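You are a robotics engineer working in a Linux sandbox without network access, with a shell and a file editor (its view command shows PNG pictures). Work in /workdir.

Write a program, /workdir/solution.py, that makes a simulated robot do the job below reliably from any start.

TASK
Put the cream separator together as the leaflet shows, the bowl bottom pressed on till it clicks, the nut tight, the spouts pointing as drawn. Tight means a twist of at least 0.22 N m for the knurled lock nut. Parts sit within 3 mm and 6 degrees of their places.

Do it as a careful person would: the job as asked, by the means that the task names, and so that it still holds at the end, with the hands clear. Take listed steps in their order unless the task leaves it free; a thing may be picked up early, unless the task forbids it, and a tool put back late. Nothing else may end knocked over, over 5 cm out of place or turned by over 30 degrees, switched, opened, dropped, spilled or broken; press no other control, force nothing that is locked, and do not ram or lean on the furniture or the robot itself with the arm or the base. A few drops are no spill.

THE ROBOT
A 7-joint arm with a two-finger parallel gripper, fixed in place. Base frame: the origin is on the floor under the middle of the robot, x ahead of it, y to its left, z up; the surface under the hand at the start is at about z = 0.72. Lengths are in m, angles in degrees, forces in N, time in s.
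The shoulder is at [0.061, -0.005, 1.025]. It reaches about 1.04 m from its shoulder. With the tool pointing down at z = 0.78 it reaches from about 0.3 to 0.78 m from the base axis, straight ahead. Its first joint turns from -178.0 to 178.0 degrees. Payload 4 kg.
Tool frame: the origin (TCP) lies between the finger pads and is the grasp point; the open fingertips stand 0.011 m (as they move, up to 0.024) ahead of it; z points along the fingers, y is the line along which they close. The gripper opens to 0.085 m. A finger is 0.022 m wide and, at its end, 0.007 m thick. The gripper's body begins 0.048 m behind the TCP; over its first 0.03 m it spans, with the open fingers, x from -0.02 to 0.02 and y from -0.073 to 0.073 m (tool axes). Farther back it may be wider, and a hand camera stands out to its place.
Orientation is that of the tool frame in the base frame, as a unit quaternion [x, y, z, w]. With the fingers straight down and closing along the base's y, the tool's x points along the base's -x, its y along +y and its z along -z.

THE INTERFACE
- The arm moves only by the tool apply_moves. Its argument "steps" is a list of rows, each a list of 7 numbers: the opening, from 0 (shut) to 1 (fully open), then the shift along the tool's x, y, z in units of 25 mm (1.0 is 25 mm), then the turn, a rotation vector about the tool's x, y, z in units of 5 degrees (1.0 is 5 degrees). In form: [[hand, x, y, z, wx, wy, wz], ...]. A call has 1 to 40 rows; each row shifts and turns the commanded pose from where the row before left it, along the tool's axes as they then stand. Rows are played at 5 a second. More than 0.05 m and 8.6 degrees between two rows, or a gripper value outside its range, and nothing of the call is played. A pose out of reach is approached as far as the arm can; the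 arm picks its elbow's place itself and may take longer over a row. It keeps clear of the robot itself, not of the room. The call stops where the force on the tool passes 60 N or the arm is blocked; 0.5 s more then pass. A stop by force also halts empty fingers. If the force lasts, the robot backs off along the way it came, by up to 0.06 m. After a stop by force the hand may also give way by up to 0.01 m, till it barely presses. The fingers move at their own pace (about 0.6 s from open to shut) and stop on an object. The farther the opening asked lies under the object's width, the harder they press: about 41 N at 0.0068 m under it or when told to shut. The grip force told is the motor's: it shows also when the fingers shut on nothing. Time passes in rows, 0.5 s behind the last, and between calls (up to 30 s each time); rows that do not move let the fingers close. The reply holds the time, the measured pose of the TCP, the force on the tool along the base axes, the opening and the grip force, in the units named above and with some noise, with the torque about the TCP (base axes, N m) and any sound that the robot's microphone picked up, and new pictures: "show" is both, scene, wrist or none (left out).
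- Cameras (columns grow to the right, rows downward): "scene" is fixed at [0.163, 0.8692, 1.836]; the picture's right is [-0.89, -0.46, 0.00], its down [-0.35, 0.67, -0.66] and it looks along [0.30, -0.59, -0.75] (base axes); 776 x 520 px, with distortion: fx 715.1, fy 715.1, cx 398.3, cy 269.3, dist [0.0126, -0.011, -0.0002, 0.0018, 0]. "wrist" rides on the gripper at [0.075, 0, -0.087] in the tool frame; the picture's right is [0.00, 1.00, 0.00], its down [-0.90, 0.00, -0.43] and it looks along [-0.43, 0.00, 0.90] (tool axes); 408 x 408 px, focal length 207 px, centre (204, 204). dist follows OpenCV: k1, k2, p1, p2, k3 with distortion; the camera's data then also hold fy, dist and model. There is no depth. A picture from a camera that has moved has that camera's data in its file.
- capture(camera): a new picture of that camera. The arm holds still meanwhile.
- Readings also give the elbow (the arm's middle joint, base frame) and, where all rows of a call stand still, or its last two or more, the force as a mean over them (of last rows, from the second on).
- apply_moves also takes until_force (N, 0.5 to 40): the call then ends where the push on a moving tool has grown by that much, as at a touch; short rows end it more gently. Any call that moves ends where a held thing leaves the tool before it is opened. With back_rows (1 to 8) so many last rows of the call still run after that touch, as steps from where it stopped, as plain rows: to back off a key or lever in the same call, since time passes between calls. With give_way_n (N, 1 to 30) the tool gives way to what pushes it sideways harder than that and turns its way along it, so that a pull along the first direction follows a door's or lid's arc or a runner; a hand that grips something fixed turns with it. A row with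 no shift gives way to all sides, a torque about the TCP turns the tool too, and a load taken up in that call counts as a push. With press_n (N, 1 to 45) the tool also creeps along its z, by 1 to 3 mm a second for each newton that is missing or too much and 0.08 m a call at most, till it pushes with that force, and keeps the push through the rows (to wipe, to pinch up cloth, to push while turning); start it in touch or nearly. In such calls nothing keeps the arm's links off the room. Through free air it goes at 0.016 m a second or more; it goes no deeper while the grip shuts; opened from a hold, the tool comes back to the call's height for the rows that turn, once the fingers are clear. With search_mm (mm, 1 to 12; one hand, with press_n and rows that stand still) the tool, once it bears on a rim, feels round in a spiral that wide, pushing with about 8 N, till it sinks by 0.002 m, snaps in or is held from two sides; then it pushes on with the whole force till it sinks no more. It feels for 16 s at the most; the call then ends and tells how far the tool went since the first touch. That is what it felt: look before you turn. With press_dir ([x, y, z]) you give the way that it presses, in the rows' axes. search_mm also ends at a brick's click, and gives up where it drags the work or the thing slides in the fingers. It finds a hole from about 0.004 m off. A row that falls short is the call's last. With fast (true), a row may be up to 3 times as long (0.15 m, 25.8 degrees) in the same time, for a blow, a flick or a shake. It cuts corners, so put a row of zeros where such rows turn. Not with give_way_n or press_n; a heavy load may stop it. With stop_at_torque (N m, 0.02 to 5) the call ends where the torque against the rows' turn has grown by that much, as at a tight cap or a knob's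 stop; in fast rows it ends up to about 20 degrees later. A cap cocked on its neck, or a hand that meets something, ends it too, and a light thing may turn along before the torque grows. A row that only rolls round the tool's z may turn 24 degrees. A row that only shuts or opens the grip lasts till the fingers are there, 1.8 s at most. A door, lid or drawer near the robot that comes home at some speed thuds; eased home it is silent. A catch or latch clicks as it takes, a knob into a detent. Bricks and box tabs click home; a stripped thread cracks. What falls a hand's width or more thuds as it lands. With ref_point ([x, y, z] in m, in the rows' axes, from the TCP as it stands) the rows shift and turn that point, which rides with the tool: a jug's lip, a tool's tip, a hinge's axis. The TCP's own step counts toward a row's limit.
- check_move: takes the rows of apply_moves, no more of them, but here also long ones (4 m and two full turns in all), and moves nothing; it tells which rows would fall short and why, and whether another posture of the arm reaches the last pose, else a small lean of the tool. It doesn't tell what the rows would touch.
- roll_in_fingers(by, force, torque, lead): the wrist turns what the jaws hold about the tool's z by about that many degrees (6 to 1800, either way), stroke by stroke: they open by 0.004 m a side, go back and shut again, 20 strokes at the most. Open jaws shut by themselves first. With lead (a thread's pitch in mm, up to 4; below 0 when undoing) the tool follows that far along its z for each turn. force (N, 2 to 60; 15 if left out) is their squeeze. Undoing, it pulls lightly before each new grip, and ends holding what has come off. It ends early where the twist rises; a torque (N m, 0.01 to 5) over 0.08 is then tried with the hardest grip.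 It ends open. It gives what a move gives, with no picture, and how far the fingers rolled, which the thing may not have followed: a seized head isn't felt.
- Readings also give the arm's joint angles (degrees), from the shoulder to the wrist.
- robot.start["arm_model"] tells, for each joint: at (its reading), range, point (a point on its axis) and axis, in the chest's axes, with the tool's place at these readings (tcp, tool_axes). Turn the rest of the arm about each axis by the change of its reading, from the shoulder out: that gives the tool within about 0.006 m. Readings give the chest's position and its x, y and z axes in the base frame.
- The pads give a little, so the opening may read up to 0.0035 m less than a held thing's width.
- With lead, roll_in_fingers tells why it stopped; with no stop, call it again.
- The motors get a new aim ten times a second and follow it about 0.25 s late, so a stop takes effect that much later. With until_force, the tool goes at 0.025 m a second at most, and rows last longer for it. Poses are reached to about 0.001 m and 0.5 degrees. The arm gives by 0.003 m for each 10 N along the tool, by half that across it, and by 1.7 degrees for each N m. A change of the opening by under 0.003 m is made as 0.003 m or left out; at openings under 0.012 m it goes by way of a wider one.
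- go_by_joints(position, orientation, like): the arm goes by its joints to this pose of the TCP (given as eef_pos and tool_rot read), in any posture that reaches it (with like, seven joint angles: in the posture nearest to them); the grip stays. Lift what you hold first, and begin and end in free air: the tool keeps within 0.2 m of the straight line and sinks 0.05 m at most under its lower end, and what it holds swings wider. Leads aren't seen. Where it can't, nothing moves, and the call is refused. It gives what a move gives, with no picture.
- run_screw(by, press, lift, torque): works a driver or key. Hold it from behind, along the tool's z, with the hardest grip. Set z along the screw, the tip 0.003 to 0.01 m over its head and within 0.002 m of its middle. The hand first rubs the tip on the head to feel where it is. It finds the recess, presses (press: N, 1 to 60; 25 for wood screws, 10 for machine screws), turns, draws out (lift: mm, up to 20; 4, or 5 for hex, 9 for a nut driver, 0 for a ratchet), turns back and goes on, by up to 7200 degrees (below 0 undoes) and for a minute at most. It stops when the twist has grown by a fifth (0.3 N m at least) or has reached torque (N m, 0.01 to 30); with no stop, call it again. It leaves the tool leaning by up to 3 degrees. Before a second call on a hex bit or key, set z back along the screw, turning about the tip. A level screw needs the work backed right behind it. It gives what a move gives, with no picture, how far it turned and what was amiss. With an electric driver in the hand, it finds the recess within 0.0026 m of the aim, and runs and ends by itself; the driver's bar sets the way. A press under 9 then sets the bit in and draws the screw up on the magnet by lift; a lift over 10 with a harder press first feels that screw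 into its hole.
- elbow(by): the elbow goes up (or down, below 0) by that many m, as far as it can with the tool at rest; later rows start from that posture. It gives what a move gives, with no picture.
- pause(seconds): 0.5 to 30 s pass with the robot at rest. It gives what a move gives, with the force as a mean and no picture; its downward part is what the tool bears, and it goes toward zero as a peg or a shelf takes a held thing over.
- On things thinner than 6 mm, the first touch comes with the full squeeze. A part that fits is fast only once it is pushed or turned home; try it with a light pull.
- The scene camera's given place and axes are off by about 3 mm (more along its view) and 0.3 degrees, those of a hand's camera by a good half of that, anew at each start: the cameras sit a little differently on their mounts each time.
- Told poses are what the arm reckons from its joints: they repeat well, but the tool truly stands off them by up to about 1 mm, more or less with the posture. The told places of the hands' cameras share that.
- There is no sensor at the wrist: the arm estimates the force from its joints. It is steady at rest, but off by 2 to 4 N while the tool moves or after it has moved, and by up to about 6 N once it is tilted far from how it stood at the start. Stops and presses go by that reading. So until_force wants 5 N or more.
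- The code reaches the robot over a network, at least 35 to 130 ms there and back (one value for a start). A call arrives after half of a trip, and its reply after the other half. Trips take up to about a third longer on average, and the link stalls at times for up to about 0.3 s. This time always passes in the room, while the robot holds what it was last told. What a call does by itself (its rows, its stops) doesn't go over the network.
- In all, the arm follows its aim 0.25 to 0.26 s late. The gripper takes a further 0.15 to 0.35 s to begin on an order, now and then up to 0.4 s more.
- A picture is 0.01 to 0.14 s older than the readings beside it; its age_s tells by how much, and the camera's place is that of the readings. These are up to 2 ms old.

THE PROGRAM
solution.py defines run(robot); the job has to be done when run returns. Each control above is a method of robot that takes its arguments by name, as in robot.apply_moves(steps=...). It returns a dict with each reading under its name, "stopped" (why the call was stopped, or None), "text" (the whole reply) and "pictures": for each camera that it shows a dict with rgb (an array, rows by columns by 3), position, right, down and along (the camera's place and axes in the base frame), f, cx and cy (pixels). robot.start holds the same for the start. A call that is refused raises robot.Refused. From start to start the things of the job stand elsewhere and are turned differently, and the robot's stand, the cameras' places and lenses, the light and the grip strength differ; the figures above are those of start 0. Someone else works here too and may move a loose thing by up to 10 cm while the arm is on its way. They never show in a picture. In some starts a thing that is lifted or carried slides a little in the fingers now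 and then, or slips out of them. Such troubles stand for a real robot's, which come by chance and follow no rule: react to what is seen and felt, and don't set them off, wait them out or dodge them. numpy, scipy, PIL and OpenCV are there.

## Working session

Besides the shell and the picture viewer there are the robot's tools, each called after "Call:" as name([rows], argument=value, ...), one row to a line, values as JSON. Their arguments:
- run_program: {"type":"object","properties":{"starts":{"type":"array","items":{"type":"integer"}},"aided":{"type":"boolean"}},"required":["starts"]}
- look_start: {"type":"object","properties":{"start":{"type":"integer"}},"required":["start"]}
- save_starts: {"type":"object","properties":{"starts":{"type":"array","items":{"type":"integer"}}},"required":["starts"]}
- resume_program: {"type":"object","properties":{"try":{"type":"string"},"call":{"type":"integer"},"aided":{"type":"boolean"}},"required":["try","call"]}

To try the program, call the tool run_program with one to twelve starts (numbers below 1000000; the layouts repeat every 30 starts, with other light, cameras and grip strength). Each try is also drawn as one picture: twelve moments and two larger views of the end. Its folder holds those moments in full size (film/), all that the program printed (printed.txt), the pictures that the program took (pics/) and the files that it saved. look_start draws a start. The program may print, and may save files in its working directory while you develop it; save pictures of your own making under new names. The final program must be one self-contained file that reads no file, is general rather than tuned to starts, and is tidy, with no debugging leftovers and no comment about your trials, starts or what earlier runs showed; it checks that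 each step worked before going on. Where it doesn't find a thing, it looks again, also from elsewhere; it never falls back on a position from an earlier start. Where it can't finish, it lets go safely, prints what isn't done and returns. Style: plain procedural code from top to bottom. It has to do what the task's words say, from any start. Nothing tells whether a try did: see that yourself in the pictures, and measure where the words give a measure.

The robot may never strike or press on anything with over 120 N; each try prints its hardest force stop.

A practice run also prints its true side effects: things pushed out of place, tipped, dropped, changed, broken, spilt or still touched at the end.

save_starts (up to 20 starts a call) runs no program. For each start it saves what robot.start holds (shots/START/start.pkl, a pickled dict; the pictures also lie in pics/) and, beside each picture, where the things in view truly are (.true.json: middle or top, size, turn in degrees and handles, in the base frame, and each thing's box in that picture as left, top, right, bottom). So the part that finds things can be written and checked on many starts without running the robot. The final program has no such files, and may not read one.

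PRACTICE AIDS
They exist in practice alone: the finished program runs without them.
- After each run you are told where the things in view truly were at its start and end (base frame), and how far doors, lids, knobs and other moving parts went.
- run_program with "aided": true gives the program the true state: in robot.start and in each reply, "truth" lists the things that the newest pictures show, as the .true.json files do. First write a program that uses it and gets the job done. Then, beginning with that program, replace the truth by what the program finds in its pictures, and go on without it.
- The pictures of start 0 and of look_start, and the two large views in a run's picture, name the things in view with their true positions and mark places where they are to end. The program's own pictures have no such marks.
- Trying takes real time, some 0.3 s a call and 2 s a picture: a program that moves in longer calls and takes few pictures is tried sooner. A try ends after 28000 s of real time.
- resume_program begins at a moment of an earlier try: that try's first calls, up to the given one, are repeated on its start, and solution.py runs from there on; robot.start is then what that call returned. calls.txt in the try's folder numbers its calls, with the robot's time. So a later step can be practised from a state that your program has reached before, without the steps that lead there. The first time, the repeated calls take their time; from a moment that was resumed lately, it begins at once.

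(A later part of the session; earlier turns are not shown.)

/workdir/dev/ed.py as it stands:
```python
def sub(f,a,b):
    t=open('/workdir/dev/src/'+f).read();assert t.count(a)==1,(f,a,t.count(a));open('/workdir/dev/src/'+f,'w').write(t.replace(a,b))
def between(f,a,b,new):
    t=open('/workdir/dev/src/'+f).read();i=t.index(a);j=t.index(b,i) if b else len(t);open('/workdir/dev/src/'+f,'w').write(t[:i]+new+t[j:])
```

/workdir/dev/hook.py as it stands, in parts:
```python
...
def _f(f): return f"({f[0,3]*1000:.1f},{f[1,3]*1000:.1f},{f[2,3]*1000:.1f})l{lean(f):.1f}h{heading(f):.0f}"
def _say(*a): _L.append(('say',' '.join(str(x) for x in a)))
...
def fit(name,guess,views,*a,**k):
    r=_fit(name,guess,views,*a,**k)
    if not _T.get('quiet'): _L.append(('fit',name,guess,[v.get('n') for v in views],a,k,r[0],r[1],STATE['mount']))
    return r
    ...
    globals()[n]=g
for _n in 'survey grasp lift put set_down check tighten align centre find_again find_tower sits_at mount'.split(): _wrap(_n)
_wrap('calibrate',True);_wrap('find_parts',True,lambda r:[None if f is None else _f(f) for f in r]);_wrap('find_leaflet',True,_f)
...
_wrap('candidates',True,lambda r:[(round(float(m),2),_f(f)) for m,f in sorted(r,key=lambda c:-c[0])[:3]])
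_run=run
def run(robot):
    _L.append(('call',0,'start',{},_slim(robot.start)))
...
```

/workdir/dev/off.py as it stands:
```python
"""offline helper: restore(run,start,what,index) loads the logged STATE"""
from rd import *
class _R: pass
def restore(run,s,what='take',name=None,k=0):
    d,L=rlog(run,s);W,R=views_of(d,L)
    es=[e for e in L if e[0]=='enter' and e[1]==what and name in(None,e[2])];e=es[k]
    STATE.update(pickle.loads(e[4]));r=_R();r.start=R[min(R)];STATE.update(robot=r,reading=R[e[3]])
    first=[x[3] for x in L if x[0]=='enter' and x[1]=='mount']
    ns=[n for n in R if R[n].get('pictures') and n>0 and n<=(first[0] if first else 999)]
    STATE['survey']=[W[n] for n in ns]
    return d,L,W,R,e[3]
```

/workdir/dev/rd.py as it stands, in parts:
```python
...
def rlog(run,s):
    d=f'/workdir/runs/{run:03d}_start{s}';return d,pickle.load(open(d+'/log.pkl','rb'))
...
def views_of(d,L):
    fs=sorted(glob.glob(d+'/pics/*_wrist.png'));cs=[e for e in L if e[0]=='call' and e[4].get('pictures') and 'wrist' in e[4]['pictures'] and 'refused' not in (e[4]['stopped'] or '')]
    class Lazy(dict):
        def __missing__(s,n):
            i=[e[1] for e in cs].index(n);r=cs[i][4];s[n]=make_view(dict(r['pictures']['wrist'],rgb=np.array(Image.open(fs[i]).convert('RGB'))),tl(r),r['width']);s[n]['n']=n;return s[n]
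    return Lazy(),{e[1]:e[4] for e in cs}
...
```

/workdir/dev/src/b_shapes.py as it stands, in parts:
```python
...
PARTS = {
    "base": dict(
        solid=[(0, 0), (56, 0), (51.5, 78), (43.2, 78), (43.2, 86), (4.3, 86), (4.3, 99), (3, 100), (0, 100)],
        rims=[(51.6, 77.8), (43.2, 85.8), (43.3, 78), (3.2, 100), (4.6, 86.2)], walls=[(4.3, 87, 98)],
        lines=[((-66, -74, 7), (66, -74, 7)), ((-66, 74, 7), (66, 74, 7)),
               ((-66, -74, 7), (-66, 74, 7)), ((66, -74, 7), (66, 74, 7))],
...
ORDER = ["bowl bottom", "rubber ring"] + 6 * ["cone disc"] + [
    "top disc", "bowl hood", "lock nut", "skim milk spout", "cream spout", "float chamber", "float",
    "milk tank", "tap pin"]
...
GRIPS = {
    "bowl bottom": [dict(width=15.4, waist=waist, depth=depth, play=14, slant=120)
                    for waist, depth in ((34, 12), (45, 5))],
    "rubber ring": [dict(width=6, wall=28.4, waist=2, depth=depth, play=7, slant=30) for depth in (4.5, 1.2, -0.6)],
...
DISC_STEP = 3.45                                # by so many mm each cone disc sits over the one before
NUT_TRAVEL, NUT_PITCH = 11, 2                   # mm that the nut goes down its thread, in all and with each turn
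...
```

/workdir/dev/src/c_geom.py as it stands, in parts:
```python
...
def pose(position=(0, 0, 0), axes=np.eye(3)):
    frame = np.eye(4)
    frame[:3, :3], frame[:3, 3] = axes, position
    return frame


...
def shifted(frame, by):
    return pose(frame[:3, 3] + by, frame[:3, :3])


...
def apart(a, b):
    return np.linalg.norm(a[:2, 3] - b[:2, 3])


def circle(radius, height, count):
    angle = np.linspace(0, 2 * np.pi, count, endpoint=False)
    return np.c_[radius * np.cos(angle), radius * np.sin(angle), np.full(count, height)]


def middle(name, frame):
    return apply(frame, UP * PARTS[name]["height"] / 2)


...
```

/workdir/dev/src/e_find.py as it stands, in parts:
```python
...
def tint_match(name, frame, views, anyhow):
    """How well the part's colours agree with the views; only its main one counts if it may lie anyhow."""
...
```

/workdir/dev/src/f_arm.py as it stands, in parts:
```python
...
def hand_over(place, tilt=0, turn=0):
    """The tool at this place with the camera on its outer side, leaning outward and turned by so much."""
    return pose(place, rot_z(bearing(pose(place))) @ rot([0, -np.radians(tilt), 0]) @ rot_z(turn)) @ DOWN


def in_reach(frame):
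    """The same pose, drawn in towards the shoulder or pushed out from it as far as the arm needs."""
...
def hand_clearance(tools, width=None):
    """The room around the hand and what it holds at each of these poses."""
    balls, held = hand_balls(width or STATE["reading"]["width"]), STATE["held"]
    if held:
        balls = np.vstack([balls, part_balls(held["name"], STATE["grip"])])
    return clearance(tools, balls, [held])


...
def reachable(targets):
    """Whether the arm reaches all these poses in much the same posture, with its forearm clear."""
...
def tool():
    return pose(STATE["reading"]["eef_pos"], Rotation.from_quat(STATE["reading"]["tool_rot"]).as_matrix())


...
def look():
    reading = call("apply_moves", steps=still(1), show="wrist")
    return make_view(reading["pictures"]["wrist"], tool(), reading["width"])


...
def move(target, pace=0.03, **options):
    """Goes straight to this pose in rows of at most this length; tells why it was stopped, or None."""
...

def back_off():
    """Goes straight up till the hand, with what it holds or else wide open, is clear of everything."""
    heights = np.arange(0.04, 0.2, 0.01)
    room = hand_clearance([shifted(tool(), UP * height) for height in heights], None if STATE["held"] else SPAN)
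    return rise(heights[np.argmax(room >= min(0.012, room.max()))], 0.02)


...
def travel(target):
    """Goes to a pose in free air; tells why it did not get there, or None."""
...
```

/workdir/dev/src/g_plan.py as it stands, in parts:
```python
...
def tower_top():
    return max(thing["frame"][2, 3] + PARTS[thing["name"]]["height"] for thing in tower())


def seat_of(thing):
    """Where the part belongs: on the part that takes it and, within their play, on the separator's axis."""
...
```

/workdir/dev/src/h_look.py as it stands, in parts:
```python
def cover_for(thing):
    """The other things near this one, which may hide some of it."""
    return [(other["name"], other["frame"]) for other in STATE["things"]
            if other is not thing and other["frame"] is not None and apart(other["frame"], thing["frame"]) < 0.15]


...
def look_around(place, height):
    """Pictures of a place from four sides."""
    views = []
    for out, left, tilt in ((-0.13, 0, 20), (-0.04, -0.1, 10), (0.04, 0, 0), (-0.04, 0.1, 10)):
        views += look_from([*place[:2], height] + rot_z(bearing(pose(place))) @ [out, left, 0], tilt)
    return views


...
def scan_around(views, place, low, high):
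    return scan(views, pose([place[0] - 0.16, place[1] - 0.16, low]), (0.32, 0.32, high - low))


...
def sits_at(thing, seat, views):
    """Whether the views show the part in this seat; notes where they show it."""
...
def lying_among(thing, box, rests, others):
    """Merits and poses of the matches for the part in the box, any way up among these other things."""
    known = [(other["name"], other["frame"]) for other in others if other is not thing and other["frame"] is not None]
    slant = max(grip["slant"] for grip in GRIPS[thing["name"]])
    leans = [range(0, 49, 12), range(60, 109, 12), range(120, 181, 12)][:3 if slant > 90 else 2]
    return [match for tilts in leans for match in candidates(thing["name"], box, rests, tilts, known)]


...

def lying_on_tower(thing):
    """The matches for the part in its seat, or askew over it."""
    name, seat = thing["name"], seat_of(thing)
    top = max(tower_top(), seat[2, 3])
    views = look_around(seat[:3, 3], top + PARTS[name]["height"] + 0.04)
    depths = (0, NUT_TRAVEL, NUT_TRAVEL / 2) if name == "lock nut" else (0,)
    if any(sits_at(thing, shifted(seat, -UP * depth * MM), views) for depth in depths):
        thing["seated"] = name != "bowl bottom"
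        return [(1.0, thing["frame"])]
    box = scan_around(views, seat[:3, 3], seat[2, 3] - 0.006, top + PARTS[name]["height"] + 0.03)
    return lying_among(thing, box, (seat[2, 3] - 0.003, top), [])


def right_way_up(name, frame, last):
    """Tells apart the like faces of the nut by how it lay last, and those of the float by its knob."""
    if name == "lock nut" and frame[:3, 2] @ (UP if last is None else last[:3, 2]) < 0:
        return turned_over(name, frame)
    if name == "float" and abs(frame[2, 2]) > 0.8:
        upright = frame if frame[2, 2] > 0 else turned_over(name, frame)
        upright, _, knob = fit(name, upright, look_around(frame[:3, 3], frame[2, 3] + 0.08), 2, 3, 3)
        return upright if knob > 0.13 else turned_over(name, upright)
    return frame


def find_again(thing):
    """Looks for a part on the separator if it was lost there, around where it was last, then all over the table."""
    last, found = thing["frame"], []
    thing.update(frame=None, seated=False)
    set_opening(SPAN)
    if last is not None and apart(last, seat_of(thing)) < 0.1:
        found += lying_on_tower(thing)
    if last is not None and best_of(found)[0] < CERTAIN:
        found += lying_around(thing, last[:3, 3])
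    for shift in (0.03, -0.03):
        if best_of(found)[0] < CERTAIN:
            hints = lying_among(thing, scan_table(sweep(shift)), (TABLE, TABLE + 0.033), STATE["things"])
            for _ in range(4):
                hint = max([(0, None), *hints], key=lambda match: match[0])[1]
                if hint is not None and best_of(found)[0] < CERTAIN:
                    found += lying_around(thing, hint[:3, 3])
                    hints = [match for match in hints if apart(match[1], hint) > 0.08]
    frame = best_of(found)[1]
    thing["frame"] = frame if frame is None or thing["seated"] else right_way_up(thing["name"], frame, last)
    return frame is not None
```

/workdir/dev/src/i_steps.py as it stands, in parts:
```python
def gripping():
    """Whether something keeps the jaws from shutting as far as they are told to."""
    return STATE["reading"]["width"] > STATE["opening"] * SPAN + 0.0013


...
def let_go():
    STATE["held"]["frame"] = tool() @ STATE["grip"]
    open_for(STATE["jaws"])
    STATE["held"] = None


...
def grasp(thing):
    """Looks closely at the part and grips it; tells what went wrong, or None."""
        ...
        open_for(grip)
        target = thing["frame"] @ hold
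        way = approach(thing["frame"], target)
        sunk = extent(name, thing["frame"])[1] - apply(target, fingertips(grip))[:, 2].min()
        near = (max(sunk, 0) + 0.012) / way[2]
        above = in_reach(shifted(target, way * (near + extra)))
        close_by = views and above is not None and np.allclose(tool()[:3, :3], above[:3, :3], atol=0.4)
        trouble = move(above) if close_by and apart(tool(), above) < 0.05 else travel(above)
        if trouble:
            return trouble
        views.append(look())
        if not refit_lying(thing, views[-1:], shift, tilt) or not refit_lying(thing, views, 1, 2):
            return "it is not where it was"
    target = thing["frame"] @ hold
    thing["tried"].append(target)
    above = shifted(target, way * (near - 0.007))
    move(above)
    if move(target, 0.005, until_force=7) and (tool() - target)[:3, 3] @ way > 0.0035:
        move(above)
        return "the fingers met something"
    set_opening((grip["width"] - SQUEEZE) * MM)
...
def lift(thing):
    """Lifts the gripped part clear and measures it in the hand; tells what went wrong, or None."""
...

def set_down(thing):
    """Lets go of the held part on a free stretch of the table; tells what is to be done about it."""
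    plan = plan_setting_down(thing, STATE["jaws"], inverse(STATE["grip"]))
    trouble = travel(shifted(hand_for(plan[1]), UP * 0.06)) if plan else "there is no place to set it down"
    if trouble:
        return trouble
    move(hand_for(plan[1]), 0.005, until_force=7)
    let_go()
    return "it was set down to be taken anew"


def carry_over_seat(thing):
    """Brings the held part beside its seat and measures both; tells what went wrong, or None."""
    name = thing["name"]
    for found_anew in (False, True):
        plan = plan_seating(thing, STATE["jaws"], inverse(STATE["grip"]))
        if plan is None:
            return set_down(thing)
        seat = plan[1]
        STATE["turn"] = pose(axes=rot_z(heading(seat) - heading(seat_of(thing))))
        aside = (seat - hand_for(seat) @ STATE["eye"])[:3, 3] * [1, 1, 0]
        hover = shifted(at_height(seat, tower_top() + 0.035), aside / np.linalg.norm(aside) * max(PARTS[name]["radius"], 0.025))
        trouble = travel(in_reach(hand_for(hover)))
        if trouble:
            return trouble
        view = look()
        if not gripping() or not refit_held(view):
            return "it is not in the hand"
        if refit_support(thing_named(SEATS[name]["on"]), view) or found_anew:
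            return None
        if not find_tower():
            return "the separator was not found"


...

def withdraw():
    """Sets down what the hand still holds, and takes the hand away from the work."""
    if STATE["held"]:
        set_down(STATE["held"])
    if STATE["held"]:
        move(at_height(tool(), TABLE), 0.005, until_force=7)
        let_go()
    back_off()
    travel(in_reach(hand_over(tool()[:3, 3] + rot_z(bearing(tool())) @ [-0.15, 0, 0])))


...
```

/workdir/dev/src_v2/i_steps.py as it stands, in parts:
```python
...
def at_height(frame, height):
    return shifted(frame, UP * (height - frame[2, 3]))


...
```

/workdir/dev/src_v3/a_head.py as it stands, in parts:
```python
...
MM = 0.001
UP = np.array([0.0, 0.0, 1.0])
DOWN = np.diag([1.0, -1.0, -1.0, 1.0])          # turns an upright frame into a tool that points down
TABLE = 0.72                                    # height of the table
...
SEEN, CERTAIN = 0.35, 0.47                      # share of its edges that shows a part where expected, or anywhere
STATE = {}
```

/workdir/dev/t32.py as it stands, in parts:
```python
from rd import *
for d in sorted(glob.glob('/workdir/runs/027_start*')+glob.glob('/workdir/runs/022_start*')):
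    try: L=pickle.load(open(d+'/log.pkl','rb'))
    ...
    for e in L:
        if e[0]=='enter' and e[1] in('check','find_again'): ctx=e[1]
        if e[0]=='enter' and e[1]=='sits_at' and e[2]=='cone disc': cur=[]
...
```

View /workdir/dev/m1.png

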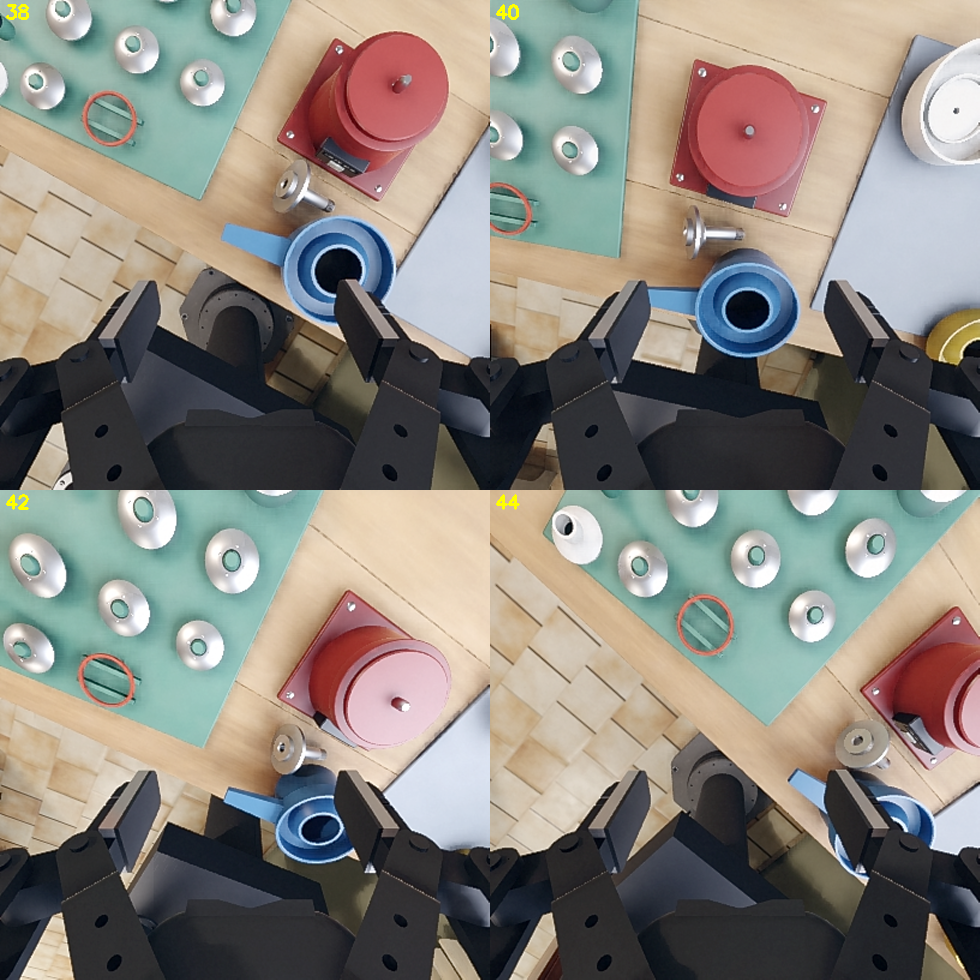

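```bash
cd /workdir/dev; cat > t35.py <<'E'
from off import *
import collections
res=collections.defaultdict(list)
for d in sorted(glob.glob('/workdir/runs/027_start*')+glob.glob('/workdir/runs/022_start*')):
    run,s=int(d.split('/')[-1][:3]),int(d.split('start')[1])
    if (run,s) in((27,0),(27,26),(27,28),(27,29)): continue
    d,L=rlog(run,s);W,R=views_of(d,L);ctx=None
    for i,e in enumerate(L):
        if e[0]=='enter' and e[1] in('check','find_again'): ctx=e[1]
        if e[0]=='enter' and e[1]=='sits_at' and ctx=='check':
            f=next(x for x in L[i:] if x[0]=='fit');ok=next(x for x in L[i:] if x[0]=='say' and x[1].startswith('sits_at'))[1]
            if 'True' not in ok: continue
            STATE.update(pickle.loads(e[4]));views=[W[n] for n in f[3]]
            T=STATE['things'];k=next(j for j,t in enumerate(T) if not t['done'])
            for j in (k,k+1):
                if j>=len(T): continue
                th=T[j];nm=th['name']
                if j==k and nm=='lock nut' and th['fast']: sits_at(th,f[2],views);th['done']=True;continue
                seat=seat_of(th)
                for dep in ((0,NUT_TRAVEL,NUT_TRAVEL/2) if nm=='lock nut' else (0,)):
                    sa=sits_at(th,shifted(seat,-UP*dep*MM),views)
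                    if sa: break
                fr,sc,inner=fit(nm,shifted(seat,-UP*dep*MM),views,1,3,1,0,cover_for(th))
                res[nm,j==k,len(views)>1].append((sa,(fr-seat)[2,3]*1000+dep,sc,inner,tint_match(nm,th['frame'],views,True)))
                th['done']=True
for k in sorted(res,key=lambda k:(ORDER.index(k[0]),k[2],k[1])):
    a=np.array(res[k],float);b=a[a[:,0]>0]
    print(k[0][:12].ljust(12),'there' if k[1] else 'MISS ','4v' if k[2] else '1v',len(a),'seated',len(b),*([f"{n} {b[:,i].min():.2f}..{b[:,i].max():.2f}" for i,n in((1,'dz'),(2,'q'),(3,'in'),(4,'tint'))] if len(b) else []))
E
python3 t35.py
```

```text
bowl bottom  there 1v 14 seated 14 dz -0.66..1.00 q 0.65..0.73 in 0.35..0.57 tint 0.99..1.00
rubber ring  MISS  1v 14 seated 14 dz 0.90..3.34 q 0.51..0.64 in 0.04..0.31 tint 0.25..0.31
rubber ring  there 1v 14 seated 13 dz -2.61..2.08 q 0.48..0.70 in 0.00..0.69 tint 1.00..1.00
cone disc    MISS  1v 68 seated 49 dz -4.24..-0.38 q 0.54..0.80 in 0.09..0.69 tint 0.99..1.00
cone disc    there 1v 67 seated 64 dz -1.29..2.61 q 0.47..0.80 in 0.10..0.68 tint 0.94..1.00
cone disc    MISS  4v 16 seated 13 dz -5.02..-1.83 q 0.47..0.66 in 0.30..0.56 tint 1.00..1.00
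cone disc    there 4v 17 seated 14 dz -3.49..1.54 q 0.40..0.65 in 0.29..0.57 tint 1.00..1.00
top disc     MISS  1v 13 seated 7 dz -2.89..-1.48 q 0.42..0.52 in 0.07..0.32 tint 0.80..1.00
top disc     there 1v 13 seated 12 dz 0.95..2.43 q 0.58..0.73 in 0.16..0.49 tint 1.00..1.00
top disc     MISS  4v 1 seated 1 dz -2.96..-2.96 q 0.39..0.39 in 0.15..0.15 tint 1.00..1.00
top disc     there 4v 1 seated 1 dz 0.13..0.13 q 0.48..0.48 in 0.40..0.40 tint 1.00..1.00
bowl hood    MISS  1v 13 seated 3 dz -1.98..2.42 q 0.44..0.53 in 0.31..0.40 tint 1.00..1.00
bowl hood    there 1v 14 seated 13 dz 0.08..1.83 q 0.60..0.76 in 0.31..0.60 tint 1.00..1.00
bowl hood    MISS  4v 1 seated 0
lock nut     MISS  1v 14 seated 10 dz -6.57..1.98 q 0.27..0.47 in 0.13..0.59 tint 0.25..0.25
lock nut     there 1v 13 seated 12 dz -8.31..-0.92 q 0.39..0.62 in 0.40..0.70 tint 0.25..1.00
lock nut     there 4v 1 seated 1 dz -2.18..-2.18 q 0.64..0.64 in 0.74..0.74 tint 1.00..1.00
skim milk sp MISS  1v 26 seated 0
skim milk sp there 1v 12 seated 10 dz -0.52..0.55 q 0.60..0.70 in 0.52..0.70 tint 0.77..1.00
skim milk sp MISS  4v 1 seated 0
cream spout  MISS  1v 12 seated 5 dz -9.40..-3.63 q 0.18..0.26 in 0.10..0.21 tint 0.25..0.25
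cream spout  there 1v 11 seated 10 dz -0.36..0.60 q 0.58..0.72 in 0.51..0.71 tint 1.00..1.00
float chambe MISS  1v 11 seated 0
float chambe there 1v 17 seated 10 dz -0.95..0.37 q 0.64..0.73 in 0.43..0.71 tint 1.00..1.00
float        MISS  1v 17 seated 1 dz -4.88..-4.88 q 0.56..0.56 in 0.27..0.27 tint 0.06..0.06
float        there 1v 9 seated 9 dz -1.99..0.66 q 0.56..0.75 in 0.32..0.45 tint 0.61..1.00
milk tank    MISS  1v 9 seated 0
milk tank    there 1v 9 seated 9 dz -2.30..-0.93 q 0.68..0.79 in 0.62..0.81 tint 0.96..1.00
tap pin      MISS  1v 9 seated 0
tap pin      there 1v 9 seated 9 dz -1.60..1.05 q 0.42..0.68 in 0.18..0.57 tint 0.98..1.00
```

```bash
cd /workdir/dev; cat > t36.py <<'E'
from off import *
out=[]
for d in sorted(glob.glob('/workdir/runs/027_start*')+glob.glob('/workdir/runs/02[12]_start*')):
    run,s=int(d.split('/')[-1][:3]),int(d.split('start')[1])
    if (run,s) in((27,0),(27,26),(27,28),(27,29)): continue
    try: d,L=rlog(run,s)
    except Exception: continue
    W,R=views_of(d,L);ctx=None
    for i,e in enumerate(L):
        if e[0]=='enter' and e[1] in('check','find_again'): ctx=e[1]
        if e[0]=='enter' and e[1]=='sits_at' and ctx=='check' and 'disc' in e[2]:
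            f=next(x for x in L[i:] if x[0]=='fit');ok=next(x for x in L[i:] if x[0]=='say' and x[1].startswith('sits_at'))[1]
            if 'True' not in ok or len(f[3])<2: continue
            STATE.update(pickle.loads(e[4]));views=[W[n] for n in f[3]]
            T=STATE['things'];k=next(j for j,t in enumerate(T) if not t['done']);o=f"{run}/{s} {k-2} "
            for j in (k,k+1):
                th=T[j];nm=th['name']
                if 'disc' not in nm: continue
                seat=seat_of(th);th['frame']=seat
                sc=[fit(nm,shifted(seat,UP*dz*MM),views,1,0.1,0.3,0,cover_for(th))[1:] for dz in (1,-2.5)]
                o+=f"| {'there' if j==k else 'miss'} {sc[0][0]:.2f} {sc[1][0]:.2f} d{sc[0][0]-sc[1][0]:+.2f} "
                th['done']=True
            out.append(o)
print('\n'.join(out))
E
python3 t36.py
```

```text
21/17 3 | there 0.57 0.41 d+0.17 | miss 0.37 0.57 d-0.21 
21/17 4 | there 0.55 0.37 d+0.19 | miss 0.32 0.55 d-0.23 
21/17 5 | there 0.58 0.36 d+0.22 | miss 0.34 0.58 d-0.23 
21/18 4 | there 0.50 0.30 d+0.20 | miss 0.31 0.50 d-0.19 
21/18 5 | there 0.54 0.31 d+0.23 | miss 0.32 0.54 d-0.22 
21/18 7 | there 0.50 0.37 d+0.13 
21/19 3 | there 0.58 0.40 d+0.17 | miss 0.37 0.58 d-0.20 
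21/19 5 | there 0.56 0.33 d+0.23 | miss 0.33 0.56 d-0.24 
21/21 4 | there 0.59 0.39 d+0.21 | miss 0.37 0.59 d-0.22 
21/21 5 | there 0.56 0.34 d+0.22 | miss 0.32 0.56 d-0.24 
21/22 3 | there 0.59 0.40 d+0.19 | miss 0.38 0.59 d-0.21 
21/22 4 | there 0.56 0.37 d+0.19 | miss 0.33 0.56 d-0.23 
22/12 4 | there 0.46 0.33 d+0.13 | miss 0.29 0.46 d-0.16 
22/12 5 | there 0.50 0.37 d+0.13 | miss 0.31 0.50 d-0.20 
22/12 7 | there 0.47 0.38 d+0.09 
22/14 1 | there 0.62 0.41 d+0.20 | miss 0.41 0.62 d-0.21 
22/15 5 | there 0.54 0.44 d+0.10 | miss 0.38 0.54 d-0.16 
22/17 3 | there 0.58 0.40 d+0.19 | miss 0.36 0.58 d-0.22 
22/22 2 | there 0.65 0.50 d+0.16 | miss 0.32 0.65 d-0.33 
22/22 3 | there 0.57 0.46 d+0.11 | miss 0.34 0.57 d-0.23 
22/22 4 | there 0.58 0.40 d+0.18 | miss 0.37 0.58 d-0.21 
22/23 5 | there 0.53 0.34 d+0.18 | miss 0.29 0.53 d-0.23 
27/23 3 | there 0.55 0.38 d+0.17 | miss 0.31 0.55 d-0.24 
27/23 4 | there 0.51 0.35 d+0.16 | miss 0.34 0.51 d-0.16 
27/23 5 | there 0.50 0.33 d+0.17 | miss 0.28 0.50 d-0.22 
27/23 6 | there 0.51 0.32 d+0.19 | miss 0.19 0.37 d-0.18 
27/24 1 | there 0.61 0.47 d+0.14 | miss 0.42 0.61 d-0.19 
27/27 3 | there 0.09 0.08 d+0.01 | miss 0.07 0.09 d-0.02 
27/27 4 | there 0.09 0.10 d-0.00 | miss 0.10 0.09 d+0.01 
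27/27 5 | there 0.08 0.07 d+0.01 | miss 0.08 0.08 d+0.00 
```

```bash
cd /workdir/dev; cp -r src src_v4; cat > e1.py <<'E'
from ed import *
between('h_look.py','def lying_on_tower','def right_way_up','''def lying_on_tower(thing):
    """The matches for the part in its seat, or askew over it; a disc must not be the one below."""
    name, seat = thing["name"], seat_of(thing)
    top = max(tower_top(), seat[2, 3])
    views = look_around(seat[:3, 3], top + PARTS[name]["height"] + 0.04)
    depths = (0, NUT_TRAVEL, NUT_TRAVEL / 2) if name == "lock nut" else (0,)
    if any(sits_at(thing, shifted(seat, -UP * depth * MM), views) for depth in depths):
        own, below = (fit(name, shifted(seat, UP * height * MM), views, 1, 0.1, 0.3, 0, cover_for(thing))[1]
                      for height in (1, 1 - DISC_STEP))
        if "disc" in name and below > own:
            return []
        match = tint_match(name, thing["frame"], views, True)
        thing["seated"] = match > CERTAIN and name != "bowl bottom"
        if match > CERTAIN:
            return [(1.0, thing["frame"])]
    box = scan_around(views, seat[:3, 3], seat[2, 3] - 0.006, top + PARTS[name]["height"] + 0.03)
    return lying_among(thing, box, (seat[2, 3] - 0.003, top), [])


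''')
sub('h_look.py','''        found += lying_on_tower(thing)
''','''        found += lying_on_tower(thing)
        thing["frame"] = None
''')
sub('b_shapes.py','''    "bowl bottom": [dict(width=15.4, waist=waist, depth=depth, play=14, slant=120)
                    for waist, depth in ((34, 12), (45, 5))],''','''    "bowl bottom": [dict(width=15.4, waist=waist, depth=depth, play=14, slant=slant)
                    for waist, depth, slant in ((34, 12, 30), (41, 10, 120), (45, 5, 120))],''')
sub('f_arm.py','''def back_off():
    """Goes straight up till the hand, with what it holds or else wide open, is clear of everything."""
''','''def step_aside():
    """Goes sideways by the least that leaves the way up free, as from under a spout."""
    column = np.outer(np.arange(0, 0.2, 0.02), UP)
    for far in np.arange(0, 0.15, 0.02):
        ways = circle(far, 0, 12 if far else 1)
        rooms = [hand_clearance([shifted(tool(), step) for step in [*np.linspace(0, way, 8), *(way + column)]])
                 for way in ways]
        for room, way in sorted(zip(rooms, ways), key=lambda option: -option[0][4:].min()):
            if room.min() > min(room[0], 0.01) - 0.004 and (not far or reachable([shifted(tool(), way)])):
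                return move(shifted(tool(), way), 0.008, until_force=7) if far else None
    return None


def back_off():
    """Goes up till the hand, with what it holds or else wide open, is clear of everything."""
    step_aside()
''')
sub('i_steps.py','''        if trouble:
            return trouble
        views.append(look())
''','''        if trouble:
            thing["tried"].append(target)
            return trouble
        views.append(look())
''')
sub('i_steps.py','''def carry_over_seat(thing):''','''def empty_hand():
    """Sets down what the hand holds, right where it is if there is no better place."""
    if STATE["held"] and gripping():
        set_down(STATE["held"])
    if STATE["held"] and gripping():
        move(at_height(tool(), TABLE), 0.005, until_force=7)
    if STATE["held"]:
        let_go()
    back_off()


def make_room(thing):
    """Sets aside the wide part that stands nearest to this one, if that hems it in."""
    centre = pose(middle(thing["name"], thing["frame"]))
    gaps = [(apart(other["frame"], centre) - PARTS[other["name"]]["radius"], other) for other in STATE["things"]
            if other is not thing and not other["done"] and other["frame"] is not None
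            and PARTS[other["name"]]["radius"] > 0.05]
    other = min([(0.08, None), *gaps], key=lambda gap: gap[0])[1]
    if other:
        grasp(other) or lift(other)
        empty_hand()


def carry_over_seat(thing):''')
between('i_steps.py','def withdraw','    travel(in_reach(hand_over(tool()','''def withdraw():
    """Takes the hand away from the work, empty."""
    empty_hand()
''')
sub('i_steps.py','''            set_down(thing)
            back_off()
    return trouble
''','''            set_down(thing)
            back_off()
        if "no way to grip" in trouble:
            make_room(thing)
    return trouble
''')
E
python3 e1.py; cat build.sh; cat vis.py | head -12
```

```text
#!/bin/sh
# build.sh [extra files]: concatenates the sources (and development hooks) into solution.py
cd /workdir/dev
python3 - "$@" <<'P'
import glob,sys
t='\n\n\n'.join(open(f).read().strip('\n') for f in sorted(glob.glob('src/*.py')))+'\n'
for f in sys.argv[1:]: t+=open(f).read()
open('/workdir/solution.py','w').write(t);compile(t,'s','exec')
P
import glob,pickle,sys
STATE={};FAINT=0.01
for f in sorted(x[17:-3] for x in glob.glob('/workdir/dev/src/*.py')):
    try: exec(compile(open(f'/workdir/dev/src/{f}.py').read(),f,'exec'))
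    except FileNotFoundError: pass
STATE['mount']=np.eye(4); prepare_parts()
from lg import *; from mont import mont
def V(r,cam='wrist'):
    if cam=='scene': return make_view(r['pictures'][cam])
    return make_view(r['pictures'][cam],pose(r['eef_pos'],Rotation.from_quat(r['tool_rot']).as_matrix()),r['width'])
NM={'separator base':'base','knurled lock nut':'lock nut'}
def tpose(t):
```

```bash
cd /workdir/dev; cat > e2.py <<'E'
from ed import *
sub('i_steps.py','''    STATE["held"]["frame"] = tool() @ STATE["grip"]
    open_for''','''    """Opens the hand; a part that is no longer in it is taken to lie on the table below."""
    frame = tool() @ STATE["grip"]
    STATE["held"]["frame"] = frame if gripping() else at_height(frame, TABLE)
    open_for''')
sub('i_steps.py','''            let_go()
            thing["frame"] = at_height(thing["frame"], TABLE)
''','''            let_go()
''')
sub('i_steps.py','''    centre = pose(middle(thing["name"], thing["frame"]))
    gaps = [(apart(other["frame"], centre)''','''    place = pose(middle(thing["name"], thing["frame"]))
    gaps = [(apart(other["frame"], place)''')
E
python3 e2.py
python3 - <<'E'
t=open('/workdir/dev/hook.py').read()
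t=t.replace("find_tower sits_at mount'","find_tower sits_at make_room mount'")
t=t.replace("_run=run\n","""_sa=step_aside
def step_aside():
    a=tool();r=_sa()
    if apart(a,tool())>0.005: _say('aside ->',_f(a@DOWN),_f(tool()@DOWN),r);print('stepped aside')
    return r
_run=run
""")
open('/workdir/dev/hook.py','w').write(t)
E
cat > t37.py <<'E'
from off import *
import time
# would step_aside move at the logged lifts and ends of steps?
mv=[]
def fake(t,*a,**k): mv.append(np.round((t-tool())[:3,3]*1000).tolist())
import vis
vis.move=fake
for run,s in [(27,27),(27,23),(22,11),(22,12),(22,17),(22,24)]:
    d,L=rlog(run,s);C={e[1]:e[4] for e in L if e[0]=='call'};n=0;t0=time.time()
    class _R: pass
    for e in L:
        if e[0]=='enter' and e[1] in('lift','centre','find_again'):
            STATE.update(pickle.loads(e[4]));r=_R();r.start=C[0];STATE.update(robot=r,reading=C[e[3]+(e[1]=='lift')]);mv.clear();step_aside();n+=1
            if mv: print(run,s,e[1:4],mv)
    print(run,s,n,round(time.time()-t0,1))
E
python3 t37.py
```

```text
27 27 ('lift', 'float chamber', 507) [[-40.0, 0.0, 0.0]]
27 27 40 0.2
27 23 26 0.1
22 11 18 0.1
22 12 19 0.1
22 17 18 0.1
22 24 27 0.1
```

```bash
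cd /workdir/dev; ./build.sh hook.py; grep -c "_D\[" ../solution.py
```

```text
0
```

Call:
run_program(starts=[30,31,32,35,38,39,40,43,57,58], aided=true)

```text
start 30: the program ran to its end; ended at 934 s after 460 calls; force stops 0; side effects: none; picture: runs/028_start30/film.png
truly, at the start (base frame, m): separator base middle [0.58, -0.085, 0.77], turned -90.0 degrees; rubber ring middle [0.429, 0.169, 0.737], turned -89.0 degrees; cone disc middle [0.427, 0.25, 0.743], turned -89.0 degrees; cone disc middle [0.511, 0.09, 0.743], turned -89.0 degrees; cone disc middle [0.51, 0.171, 0.743], turned -89.0 degrees; cone disc middle [0.508, 0.252, 0.743], turned -89.0 degrees; cone disc middle [0.593, 0.091, 0.743], turned -89.0 degrees; cone disc middle [0.592, 0.172, 0.743], turned -89.0 degrees; top disc middle [0.574, 0.395, 0.731], turned 178.0 degrees; bowl hood middle [0.674, 0.093, 0.75], turned -89.0 degrees; skim milk spout middle [0.491, -0.276, 0.765], turned -85.0 degrees; cream spout middle [0.5, -0.507, 0.741], turned 175.0 degrees; float chamber middle [0.664, -0.261, 0.744], turned -85.0 degrees; float middle [0.667, 0.304, 0.735], turned 106.0 degrees; milk tank middle [0.713, -0.496, 0.766], turned -173.0 degrees; tap pin middle [0.466, 0.322, 0.776], turned -89.0 degrees
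truly, at the end (base frame, m): separator base middle [0.58, -0.085, 0.77], turned -90.0 degrees; skim milk spout middle [0.58, -0.051, 0.836], turned -180.0 degrees; cream spout middle [0.548, -0.085, 0.882], turned -91.0 degrees; float chamber middle [0.581, -0.085, 0.907], turned -60.0 degrees; milk tank middle [0.58, -0.085, 0.959], turned -138.0 degrees; tap pin middle [0.58, -0.085, 0.974], turned -143.0 degrees
The separator is put together.

start 31: the program ran to its end; ended at 953 s after 493 calls; force stops 0; side effects: none; picture: runs/028_start31/film.png
truly, at the start (base frame, m): separator base middle [0.63, -0.035, 0.77], turned -90.0 degrees; rubber ring middle [0.471, 0.233, 0.737], turned -91.0 degrees; cone disc middle [0.473, 0.314, 0.743], turned -91.0 degrees; cone disc middle [0.551, 0.151, 0.743], turned -91.0 degrees; cone disc middle [0.552, 0.232, 0.743], turned -91.0 degrees; cone disc middle [0.554, 0.313, 0.743], turned -91.0 degrees; cone disc middle [0.633, 0.15, 0.743], turned -91.0 degrees; cone disc middle [0.634, 0.231, 0.743], turned -91.0 degrees; top disc middle [0.519, 0.04, 0.731], turned 82.0 degrees; bowl hood middle [0.714, 0.149, 0.75], turned -91.0 degrees; skim milk spout middle [0.514, -0.271, 0.765], turned -78.0 degrees; cream spout middle [0.516, -0.427, 0.741], turned -168.0 degrees; float chamber middle [0.684, -0.235, 0.744], turned -78.0 degrees; float middle [0.764, 0.391, 0.734], turned 84.0 degrees; milk tank middle [0.754, -0.477, 0.767], turned 123.0 degrees; tap pin middle [0.514, 0.385, 0.776], turned -91.0 degrees
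truly, at the end (base frame, m): separator base middle [0.63, -0.035, 0.77], turned -90.0 degrees; skim milk spout middle [0.629, -0.002, 0.836], turned -179.0 degrees; cream spout middle [0.597, -0.036, 0.882], turned -90.0 degrees; float chamber middle [0.63, -0.035, 0.907], turned -65.0 degrees; milk tank middle [0.631, -0.036, 0.959], turned 163.0 degrees; tap pin middle [0.63, -0.036, 0.974], turned -138.0 degrees
bowl hood: it is not where it was
The separator is put together.

start 32: the program ran to its end; ended at 940 s after 469 calls; force stops 0; side effects: none; picture: runs/028_start32/film.png
truly, at the start (base frame, m): separator base middle [0.53, 0.015, 0.77], turned -90.0 degrees; rubber ring middle [0.378, 0.278, 0.737], turned -90.0 degrees; cone disc middle [0.378, 0.359, 0.743], turned -90.0 degrees; cone disc middle [0.459, 0.197, 0.743], turned -90.0 degrees; cone disc middle [0.459, 0.278, 0.743], turned -90.0 degrees; cone disc middle [0.459, 0.359, 0.743], turned -90.0 degrees; cone disc middle [0.541, 0.197, 0.743], turned -90.0 degrees; cone disc middle [0.541, 0.278, 0.743], turned -90.0 degrees; top disc middle [0.481, 0.513, 0.731], turned -150.0 degrees; bowl hood middle [0.622, 0.197, 0.75], turned -90.0 degrees; skim milk spout middle [0.438, -0.195, 0.765], turned -87.0 degrees; cream spout middle [0.408, -0.394, 0.741], turned 99.0 degrees; float chamber middle [0.611, -0.186, 0.744], turned -87.0 degrees; float middle [0.376, 0.529, 0.728], turned 55.0 degrees; milk tank middle [0.659, -0.39, 0.768], turned 108.0 degrees; tap pin middle [0.418, 0.43, 0.776], turned -90.0 degrees
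truly, at the end (base frame, m): separator base middle [0.53, 0.015, 0.77], turned -90.0 degrees; skim milk spout middle [0.53, 0.049, 0.836], turned -180.0 degrees; cream spout middle [0.497, 0.014, 0.882], turned -89.0 degrees; float chamber middle [0.531, 0.015, 0.907], turned -69.0 degrees; milk tank middle [0.531, 0.015, 0.959], turned 139.0 degrees; tap pin middle [0.53, 0.015, 0.974], turned -130.0 degrees
bowl bottom: it is not where it was
The separator is put together.

start 35: the program ran to its end; ended at 1064 s after 543 calls; force stops 0; side effects: none; picture: runs/028_start35/film.png
truly, at the start (base frame, m): separator base middle [0.58, -0.035, 0.77], turned -90.0 degrees; rubber ring middle [0.428, 0.228, 0.737], turned -90.0 degrees; cone disc middle [0.428, 0.309, 0.743], turned -90.0 degrees; cone disc middle [0.509, 0.147, 0.743], turned -90.0 degrees; cone disc middle [0.509, 0.228, 0.743], turned -90.0 degrees; cone disc middle [0.509, 0.309, 0.743], turned -90.0 degrees; cone disc middle [0.591, 0.147, 0.743], turned -90.0 degrees; cone disc middle [0.591, 0.228, 0.743], turned -90.0 degrees; top disc middle [0.57, 0.393, 0.738], turned 161.0 degrees; bowl hood middle [0.672, 0.147, 0.75], turned -90.0 degrees; skim milk spout middle [0.473, -0.258, 0.765], turned -82.0 degrees; cream spout middle [0.417, -0.489, 0.741], turned -9.0 degrees; float chamber middle [0.781, -0.152, 0.737], turned 1.0 degrees; float middle [0.709, 0.373, 0.735], turned 122.0 degrees; milk tank middle [0.612, -0.438, 0.768], turned -6.0 degrees; tap pin middle [0.468, 0.38, 0.776], turned -90.0 degrees
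truly, at the end (base frame, m): separator base middle [0.58, -0.035, 0.77], turned -90.0 degrees; skim milk spout middle [0.58, 0.0, 0.836], turned -180.0 degrees; cream spout middle [0.547, -0.034, 0.882], turned -90.0 degrees; float chamber middle [0.58, -0.035, 0.907], turned -17.0 degrees; milk tank middle [0.579, -0.035, 0.959], turned 38.0 degrees; tap pin middle [0.58, -0.035, 0.974], turned -137.0 degrees
cone disc: it did not come along
lock nut: it is not where it was
float chamber: it did not come along
The separator is put together.

start 38: the program ran to its end; ended at 1354 s after 639 calls; force stops 0; side effects: none; picture: runs/028_start38/film.png
truly, at the start (base frame, m): separator base middle [0.53, 0.065, 0.77], turned -90.0 degrees; rubber ring middle [0.383, 0.331, 0.737], turned -88.0 degrees; cone disc middle [0.38, 0.412, 0.743], turned -88.0 degrees; cone disc middle [0.467, 0.254, 0.743], turned -88.0 degrees; cone disc middle [0.464, 0.335, 0.743], turned -88.0 degrees; cone disc middle [0.461, 0.416, 0.743], turned -88.0 degrees; cone disc middle [0.549, 0.257, 0.743], turned -88.0 degrees; cone disc middle [0.546, 0.338, 0.743], turned -88.0 degrees; top disc middle [0.66, 0.453, 0.738], turned -130.0 degrees; bowl hood middle [0.37, 0.05, 0.743], turned 22.0 degrees; skim milk spout middle [0.445, -0.121, 0.765], turned -89.0 degrees; cream spout middle [0.418, -0.274, 0.741], turned -179.0 degrees; float chamber middle [0.618, -0.117, 0.744], turned -89.0 degrees; float middle [0.495, 0.519, 0.735], turned 89.0 degrees; milk tank middle [0.628, -0.311, 0.768], turned -171.0 degrees; tap pin middle [0.417, 0.485, 0.776], turned -88.0 degrees
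truly, at the end (base frame, m): separator base middle [0.53, 0.065, 0.77], turned -90.0 degrees; rubber ring middle [0.53, 0.065, 0.818], turned -168.0 degrees; cone disc middle [0.53, 0.065, 0.839], turned 180.0 degrees; cone disc middle [0.488, 0.173, 0.725], turned -130.0 degrees; cone disc middle [0.53, 0.065, 0.832], turned -104.0 degrees; cone disc middle [0.53, 0.065, 0.836], turned -139.0 degrees; cone disc middle [0.531, 0.065, 0.825], turned -101.0 degrees; cone disc middle [0.531, 0.065, 0.829], turned -128.0 degrees; top disc middle [0.66, 0.453, 0.738], turned -130.0 degrees; bowl hood middle [0.37, 0.05, 0.743], turned 22.0 degrees; skim milk spout middle [0.445, -0.121, 0.765], turned -89.0 degrees; cream spout middle [0.418, -0.274, 0.741], turned -179.0 degrees; float chamber middle [0.618, -0.117, 0.744], turned -89.0 degrees; float middle [0.495, 0.519, 0.735], turned 89.0 degrees; milk tank middle [0.628, -0.311, 0.768], turned -171.0 degrees; tap pin middle [0.417, 0.485, 0.776], turned -88.0 degrees
bowl bottom: it is not where it was
cone disc: the held thing left the tool; the commanded pose is now the measured one
cone disc: it did not come along
cone disc: the fingers missed it
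cone disc: the fingers missed it
cone disc: the fingers missed it
cone disc: the fingers missed it
cone disc: the fingers missed it
cone disc: the fingers missed it
cone disc: the fingers missed it
cone disc: the fingers missed it
cone disc: the fingers missed it
cone disc: the fingers missed it
cone disc: the fingers missed it
cone disc: the fingers missed it
cone disc: the fingers missed it
cone disc: the fingers missed it
Not done: cone disc, top disc, bowl hood, lock nut, skim milk spout, cream spout, float chamber, float, milk tank, tap pin (the fingers missed it).

start 39: the program ran to its end; ended at 961 s after 488 calls; force stops 0; side effects: none; picture: runs/028_start39/film.png
truly, at the start (base frame, m): separator base middle [0.58, 0.115, 0.77], turned -90.0 degrees; rubber ring middle [0.428, 0.378, 0.737], turned -90.0 degrees; cone disc middle [0.428, 0.459, 0.743], turned -90.0 degrees; cone disc middle [0.509, 0.297, 0.743], turned -90.0 degrees; cone disc middle [0.509, 0.378, 0.743], turned -90.0 degrees; cone disc middle [0.509, 0.459, 0.743], turned -90.0 degrees; cone disc middle [0.591, 0.297, 0.743], turned -90.0 degrees; cone disc middle [0.591, 0.378, 0.743], turned -90.0 degrees; top disc middle [0.702, 0.524, 0.738], turned 55.0 degrees; bowl hood middle [0.672, 0.297, 0.75], turned -90.0 degrees; skim milk spout middle [0.493, -0.083, 0.765], turned -95.0 degrees; cream spout middle [0.424, -0.258, 0.741], turned 51.0 degrees; float chamber middle [0.666, -0.098, 0.744], turned -95.0 degrees; float middle [0.497, 0.617, 0.728], turned -95.0 degrees; milk tank middle [0.675, -0.351, 0.766], turned -60.0 degrees; tap pin middle [0.468, 0.53, 0.776], turned -90.0 degrees
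truly, at the end (base frame, m): separator base middle [0.58, 0.115, 0.77], turned -90.0 degrees; skim milk spout middle [0.579, 0.148, 0.836], turned -180.0 degrees; cream spout middle [0.546, 0.115, 0.882], turned -90.0 degrees; float chamber middle [0.58, 0.115, 0.907], turned -82.0 degrees; milk tank middle [0.58, 0.115, 0.959], turned -30.0 degrees; tap pin middle [0.58, 0.116, 0.974], turned -119.0 degrees
The separator is put together.

start 40: the program ran to its end; ended at 1029 s after 493 calls; force stops 0; side effects: none; picture: runs/028_start40/film.png
truly, at the start (base frame, m): separator base middle [0.63, -0.035, 0.77], turned -90.0 degrees; rubber ring middle [0.476, 0.23, 0.737], turned -82.0 degrees; cone disc middle [0.465, 0.31, 0.743], turned -82.0 degrees; cone disc middle [0.568, 0.161, 0.743], turned -82.0 degrees; cone disc middle [0.556, 0.241, 0.743], turned -82.0 degrees; cone disc middle [0.545, 0.322, 0.743], turned -82.0 degrees; cone disc middle [0.649, 0.173, 0.743], turned -82.0 degrees; cone disc middle [0.638, 0.253, 0.743], turned -82.0 degrees; top disc middle [0.425, 0.19, 0.735], turned 144.0 degrees; bowl hood middle [0.729, 0.184, 0.75], turned -82.0 degrees; skim milk spout middle [0.452, -0.145, 0.758], turned -10.0 degrees; cream spout middle [0.551, -0.518, 0.738], turned -20.0 degrees; float chamber middle [0.874, -0.125, 0.737], turned -167.0 degrees; float middle [0.605, 0.43, 0.735], turned 123.0 degrees; milk tank middle [0.746, -0.428, 0.768], turned -176.0 degrees; tap pin middle [0.495, 0.386, 0.776], turned -82.0 degrees
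truly, at the end (base frame, m): separator base middle [0.63, -0.035, 0.77], turned -90.0 degrees; skim milk spout middle [0.629, -0.002, 0.836], turned -179.0 degrees; cream spout middle [0.596, -0.035, 0.882], turned -91.0 degrees; float chamber middle [0.63, -0.035, 0.907], turned -174.0 degrees; milk tank middle [0.631, -0.035, 0.959], turned -143.0 degrees; tap pin middle [0.631, -0.036, 0.974], turned -130.0 degrees
skim milk spout: it did not come along
The separator is put together.

start 43: the program ran to its end; ended at 931 s after 477 calls; force stops 0; side effects: none; picture: runs/028_start43/film.png
truly, at the start (base frame, m): separator base middle [0.505, 0.315, 0.77], turned -45.0 degrees; rubber ring middle [0.216, 0.408, 0.737], turned -42.0 degrees; cone disc middle [0.156, 0.463, 0.743], turned -42.0 degrees; cone disc middle [0.33, 0.414, 0.743], turned -42.0 degrees; cone disc middle [0.27, 0.468, 0.743], turned -42.0 degrees; cone disc middle [0.21, 0.523, 0.743], turned -42.0 degrees; cone disc middle [0.385, 0.475, 0.743], turned -42.0 degrees; cone disc middle [0.325, 0.529, 0.743], turned -42.0 degrees; top disc middle [0.3, 0.685, 0.738], turned 177.0 degrees; bowl hood middle [0.44, 0.535, 0.75], turned -42.0 degrees; skim milk spout middle [0.58, 0.082, 0.765], turned -46.0 degrees; cream spout middle [0.661, -0.099, 0.741], turned -87.0 degrees; float chamber middle [0.706, 0.202, 0.744], turned -46.0 degrees; float middle [0.373, 0.611, 0.735], turned 132.0 degrees; milk tank middle [0.88, 0.05, 0.768], turned 172.0 degrees; tap pin middle [0.13, 0.54, 0.776], turned -42.0 degrees
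truly, at the end (base frame, m): separator base middle [0.506, 0.315, 0.77], turned -45.0 degrees; skim milk spout middle [0.481, 0.338, 0.836], turned -135.0 degrees; cream spout middle [0.482, 0.292, 0.882], turned -45.0 degrees; float chamber middle [0.505, 0.315, 0.907], turned -26.0 degrees; milk tank middle [0.505, 0.315, 0.959], turned -156.0 degrees; tap pin middle [0.505, 0.316, 0.974], turned -96.0 degrees
bowl hood: it is not where it was
The separator is put together.

start 57: the program ran to its end; ended at 957 s after 481 calls; force stops 0; side effects: none; picture: runs/028_start57/film.png
truly, at the start (base frame, m): separator base middle [0.58, -0.085, 0.77], turned -90.0 degrees; rubber ring middle [0.428, 0.178, 0.737], turned -90.0 degrees; cone disc middle [0.428, 0.259, 0.743], turned -90.0 degrees; cone disc middle [0.509, 0.097, 0.743], turned -90.0 degrees; cone disc middle [0.509, 0.178, 0.743], turned -90.0 degrees; cone disc middle [0.509, 0.259, 0.743], turned -90.0 degrees; cone disc middle [0.591, 0.097, 0.743], turned -90.0 degrees; cone disc middle [0.591, 0.178, 0.743], turned -90.0 degrees; top disc middle [0.63, 0.265, 0.744], turned -100.0 degrees; bowl hood middle [0.672, 0.097, 0.75], turned -90.0 degrees; skim milk spout middle [0.491, -0.271, 0.765], turned -90.0 degrees; cream spout middle [0.465, -0.461, 0.741], turned 166.0 degrees; float chamber middle [0.421, -0.094, 0.737], turned -57.0 degrees; float middle [0.669, 0.409, 0.728], turned -81.0 degrees; milk tank middle [0.692, -0.453, 0.768], turned 83.0 degrees; tap pin middle [0.468, 0.33, 0.776], turned -90.0 degrees
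truly, at the end (base frame, m): separator base middle [0.58, -0.085, 0.77], turned -90.0 degrees; skim milk spout middle [0.579, -0.052, 0.836], turned -179.0 degrees; cream spout middle [0.547, -0.086, 0.882], turned -89.0 degrees; float chamber middle [0.58, -0.085, 0.907], turned -49.0 degrees; milk tank middle [0.581, -0.086, 0.959], turned 45.0 degrees; tap pin middle [0.58, -0.086, 0.974], turned -143.0 degrees
cream spout: stopped in row 1: the held thing left the tool; the commanded pose is now the measured one
stepped aside
The separator is put together.

start 58: the program ran to its end; ended at 964 s after 482 calls; force stops 0; side effects: none; picture: runs/028_start58/film.png
truly, at the start (base frame, m): separator base middle [0.58, 0.065, 0.77], turned -90.0 degrees; rubber ring middle [0.432, 0.313, 0.737], turned -88.0 degrees; cone disc middle [0.429, 0.394, 0.743], turned -88.0 degrees; cone disc middle [0.516, 0.235, 0.743], turned -88.0 degrees; cone disc middle [0.513, 0.316, 0.743], turned -88.0 degrees; cone disc middle [0.51, 0.397, 0.743], turned -88.0 degrees; cone disc middle [0.598, 0.238, 0.743], turned -88.0 degrees; cone disc middle [0.595, 0.319, 0.743], turned -88.0 degrees; top disc middle [0.62, 0.521, 0.735], turned -144.0 degrees; bowl hood middle [0.431, 0.083, 0.743], turned 11.0 degrees; skim milk spout middle [0.476, -0.136, 0.765], turned -90.0 degrees; cream spout middle [0.408, -0.371, 0.741], turned 178.0 degrees; float chamber middle [0.752, -0.081, 0.741], turned -175.0 degrees; float middle [0.682, 0.437, 0.735], turned -67.0 degrees; milk tank middle [0.64, -0.363, 0.768], turned 72.0 degrees; tap pin middle [0.466, 0.466, 0.776], turned -88.0 degrees
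truly, at the end (base frame, m): separator base middle [0.581, 0.065, 0.77], turned -90.0 degrees; skim milk spout middle [0.593, 0.097, 0.836], turned 158.0 degrees; cream spout middle [0.547, 0.065, 0.882], turned -90.0 degrees; float chamber middle [0.58, 0.065, 0.907], turned -168.0 degrees; milk tank middle [0.581, 0.064, 0.959], turned 110.0 degrees; tap pin middle [0.581, 0.065, 0.974], turned -125.0 degrees
The separator is put together.
```

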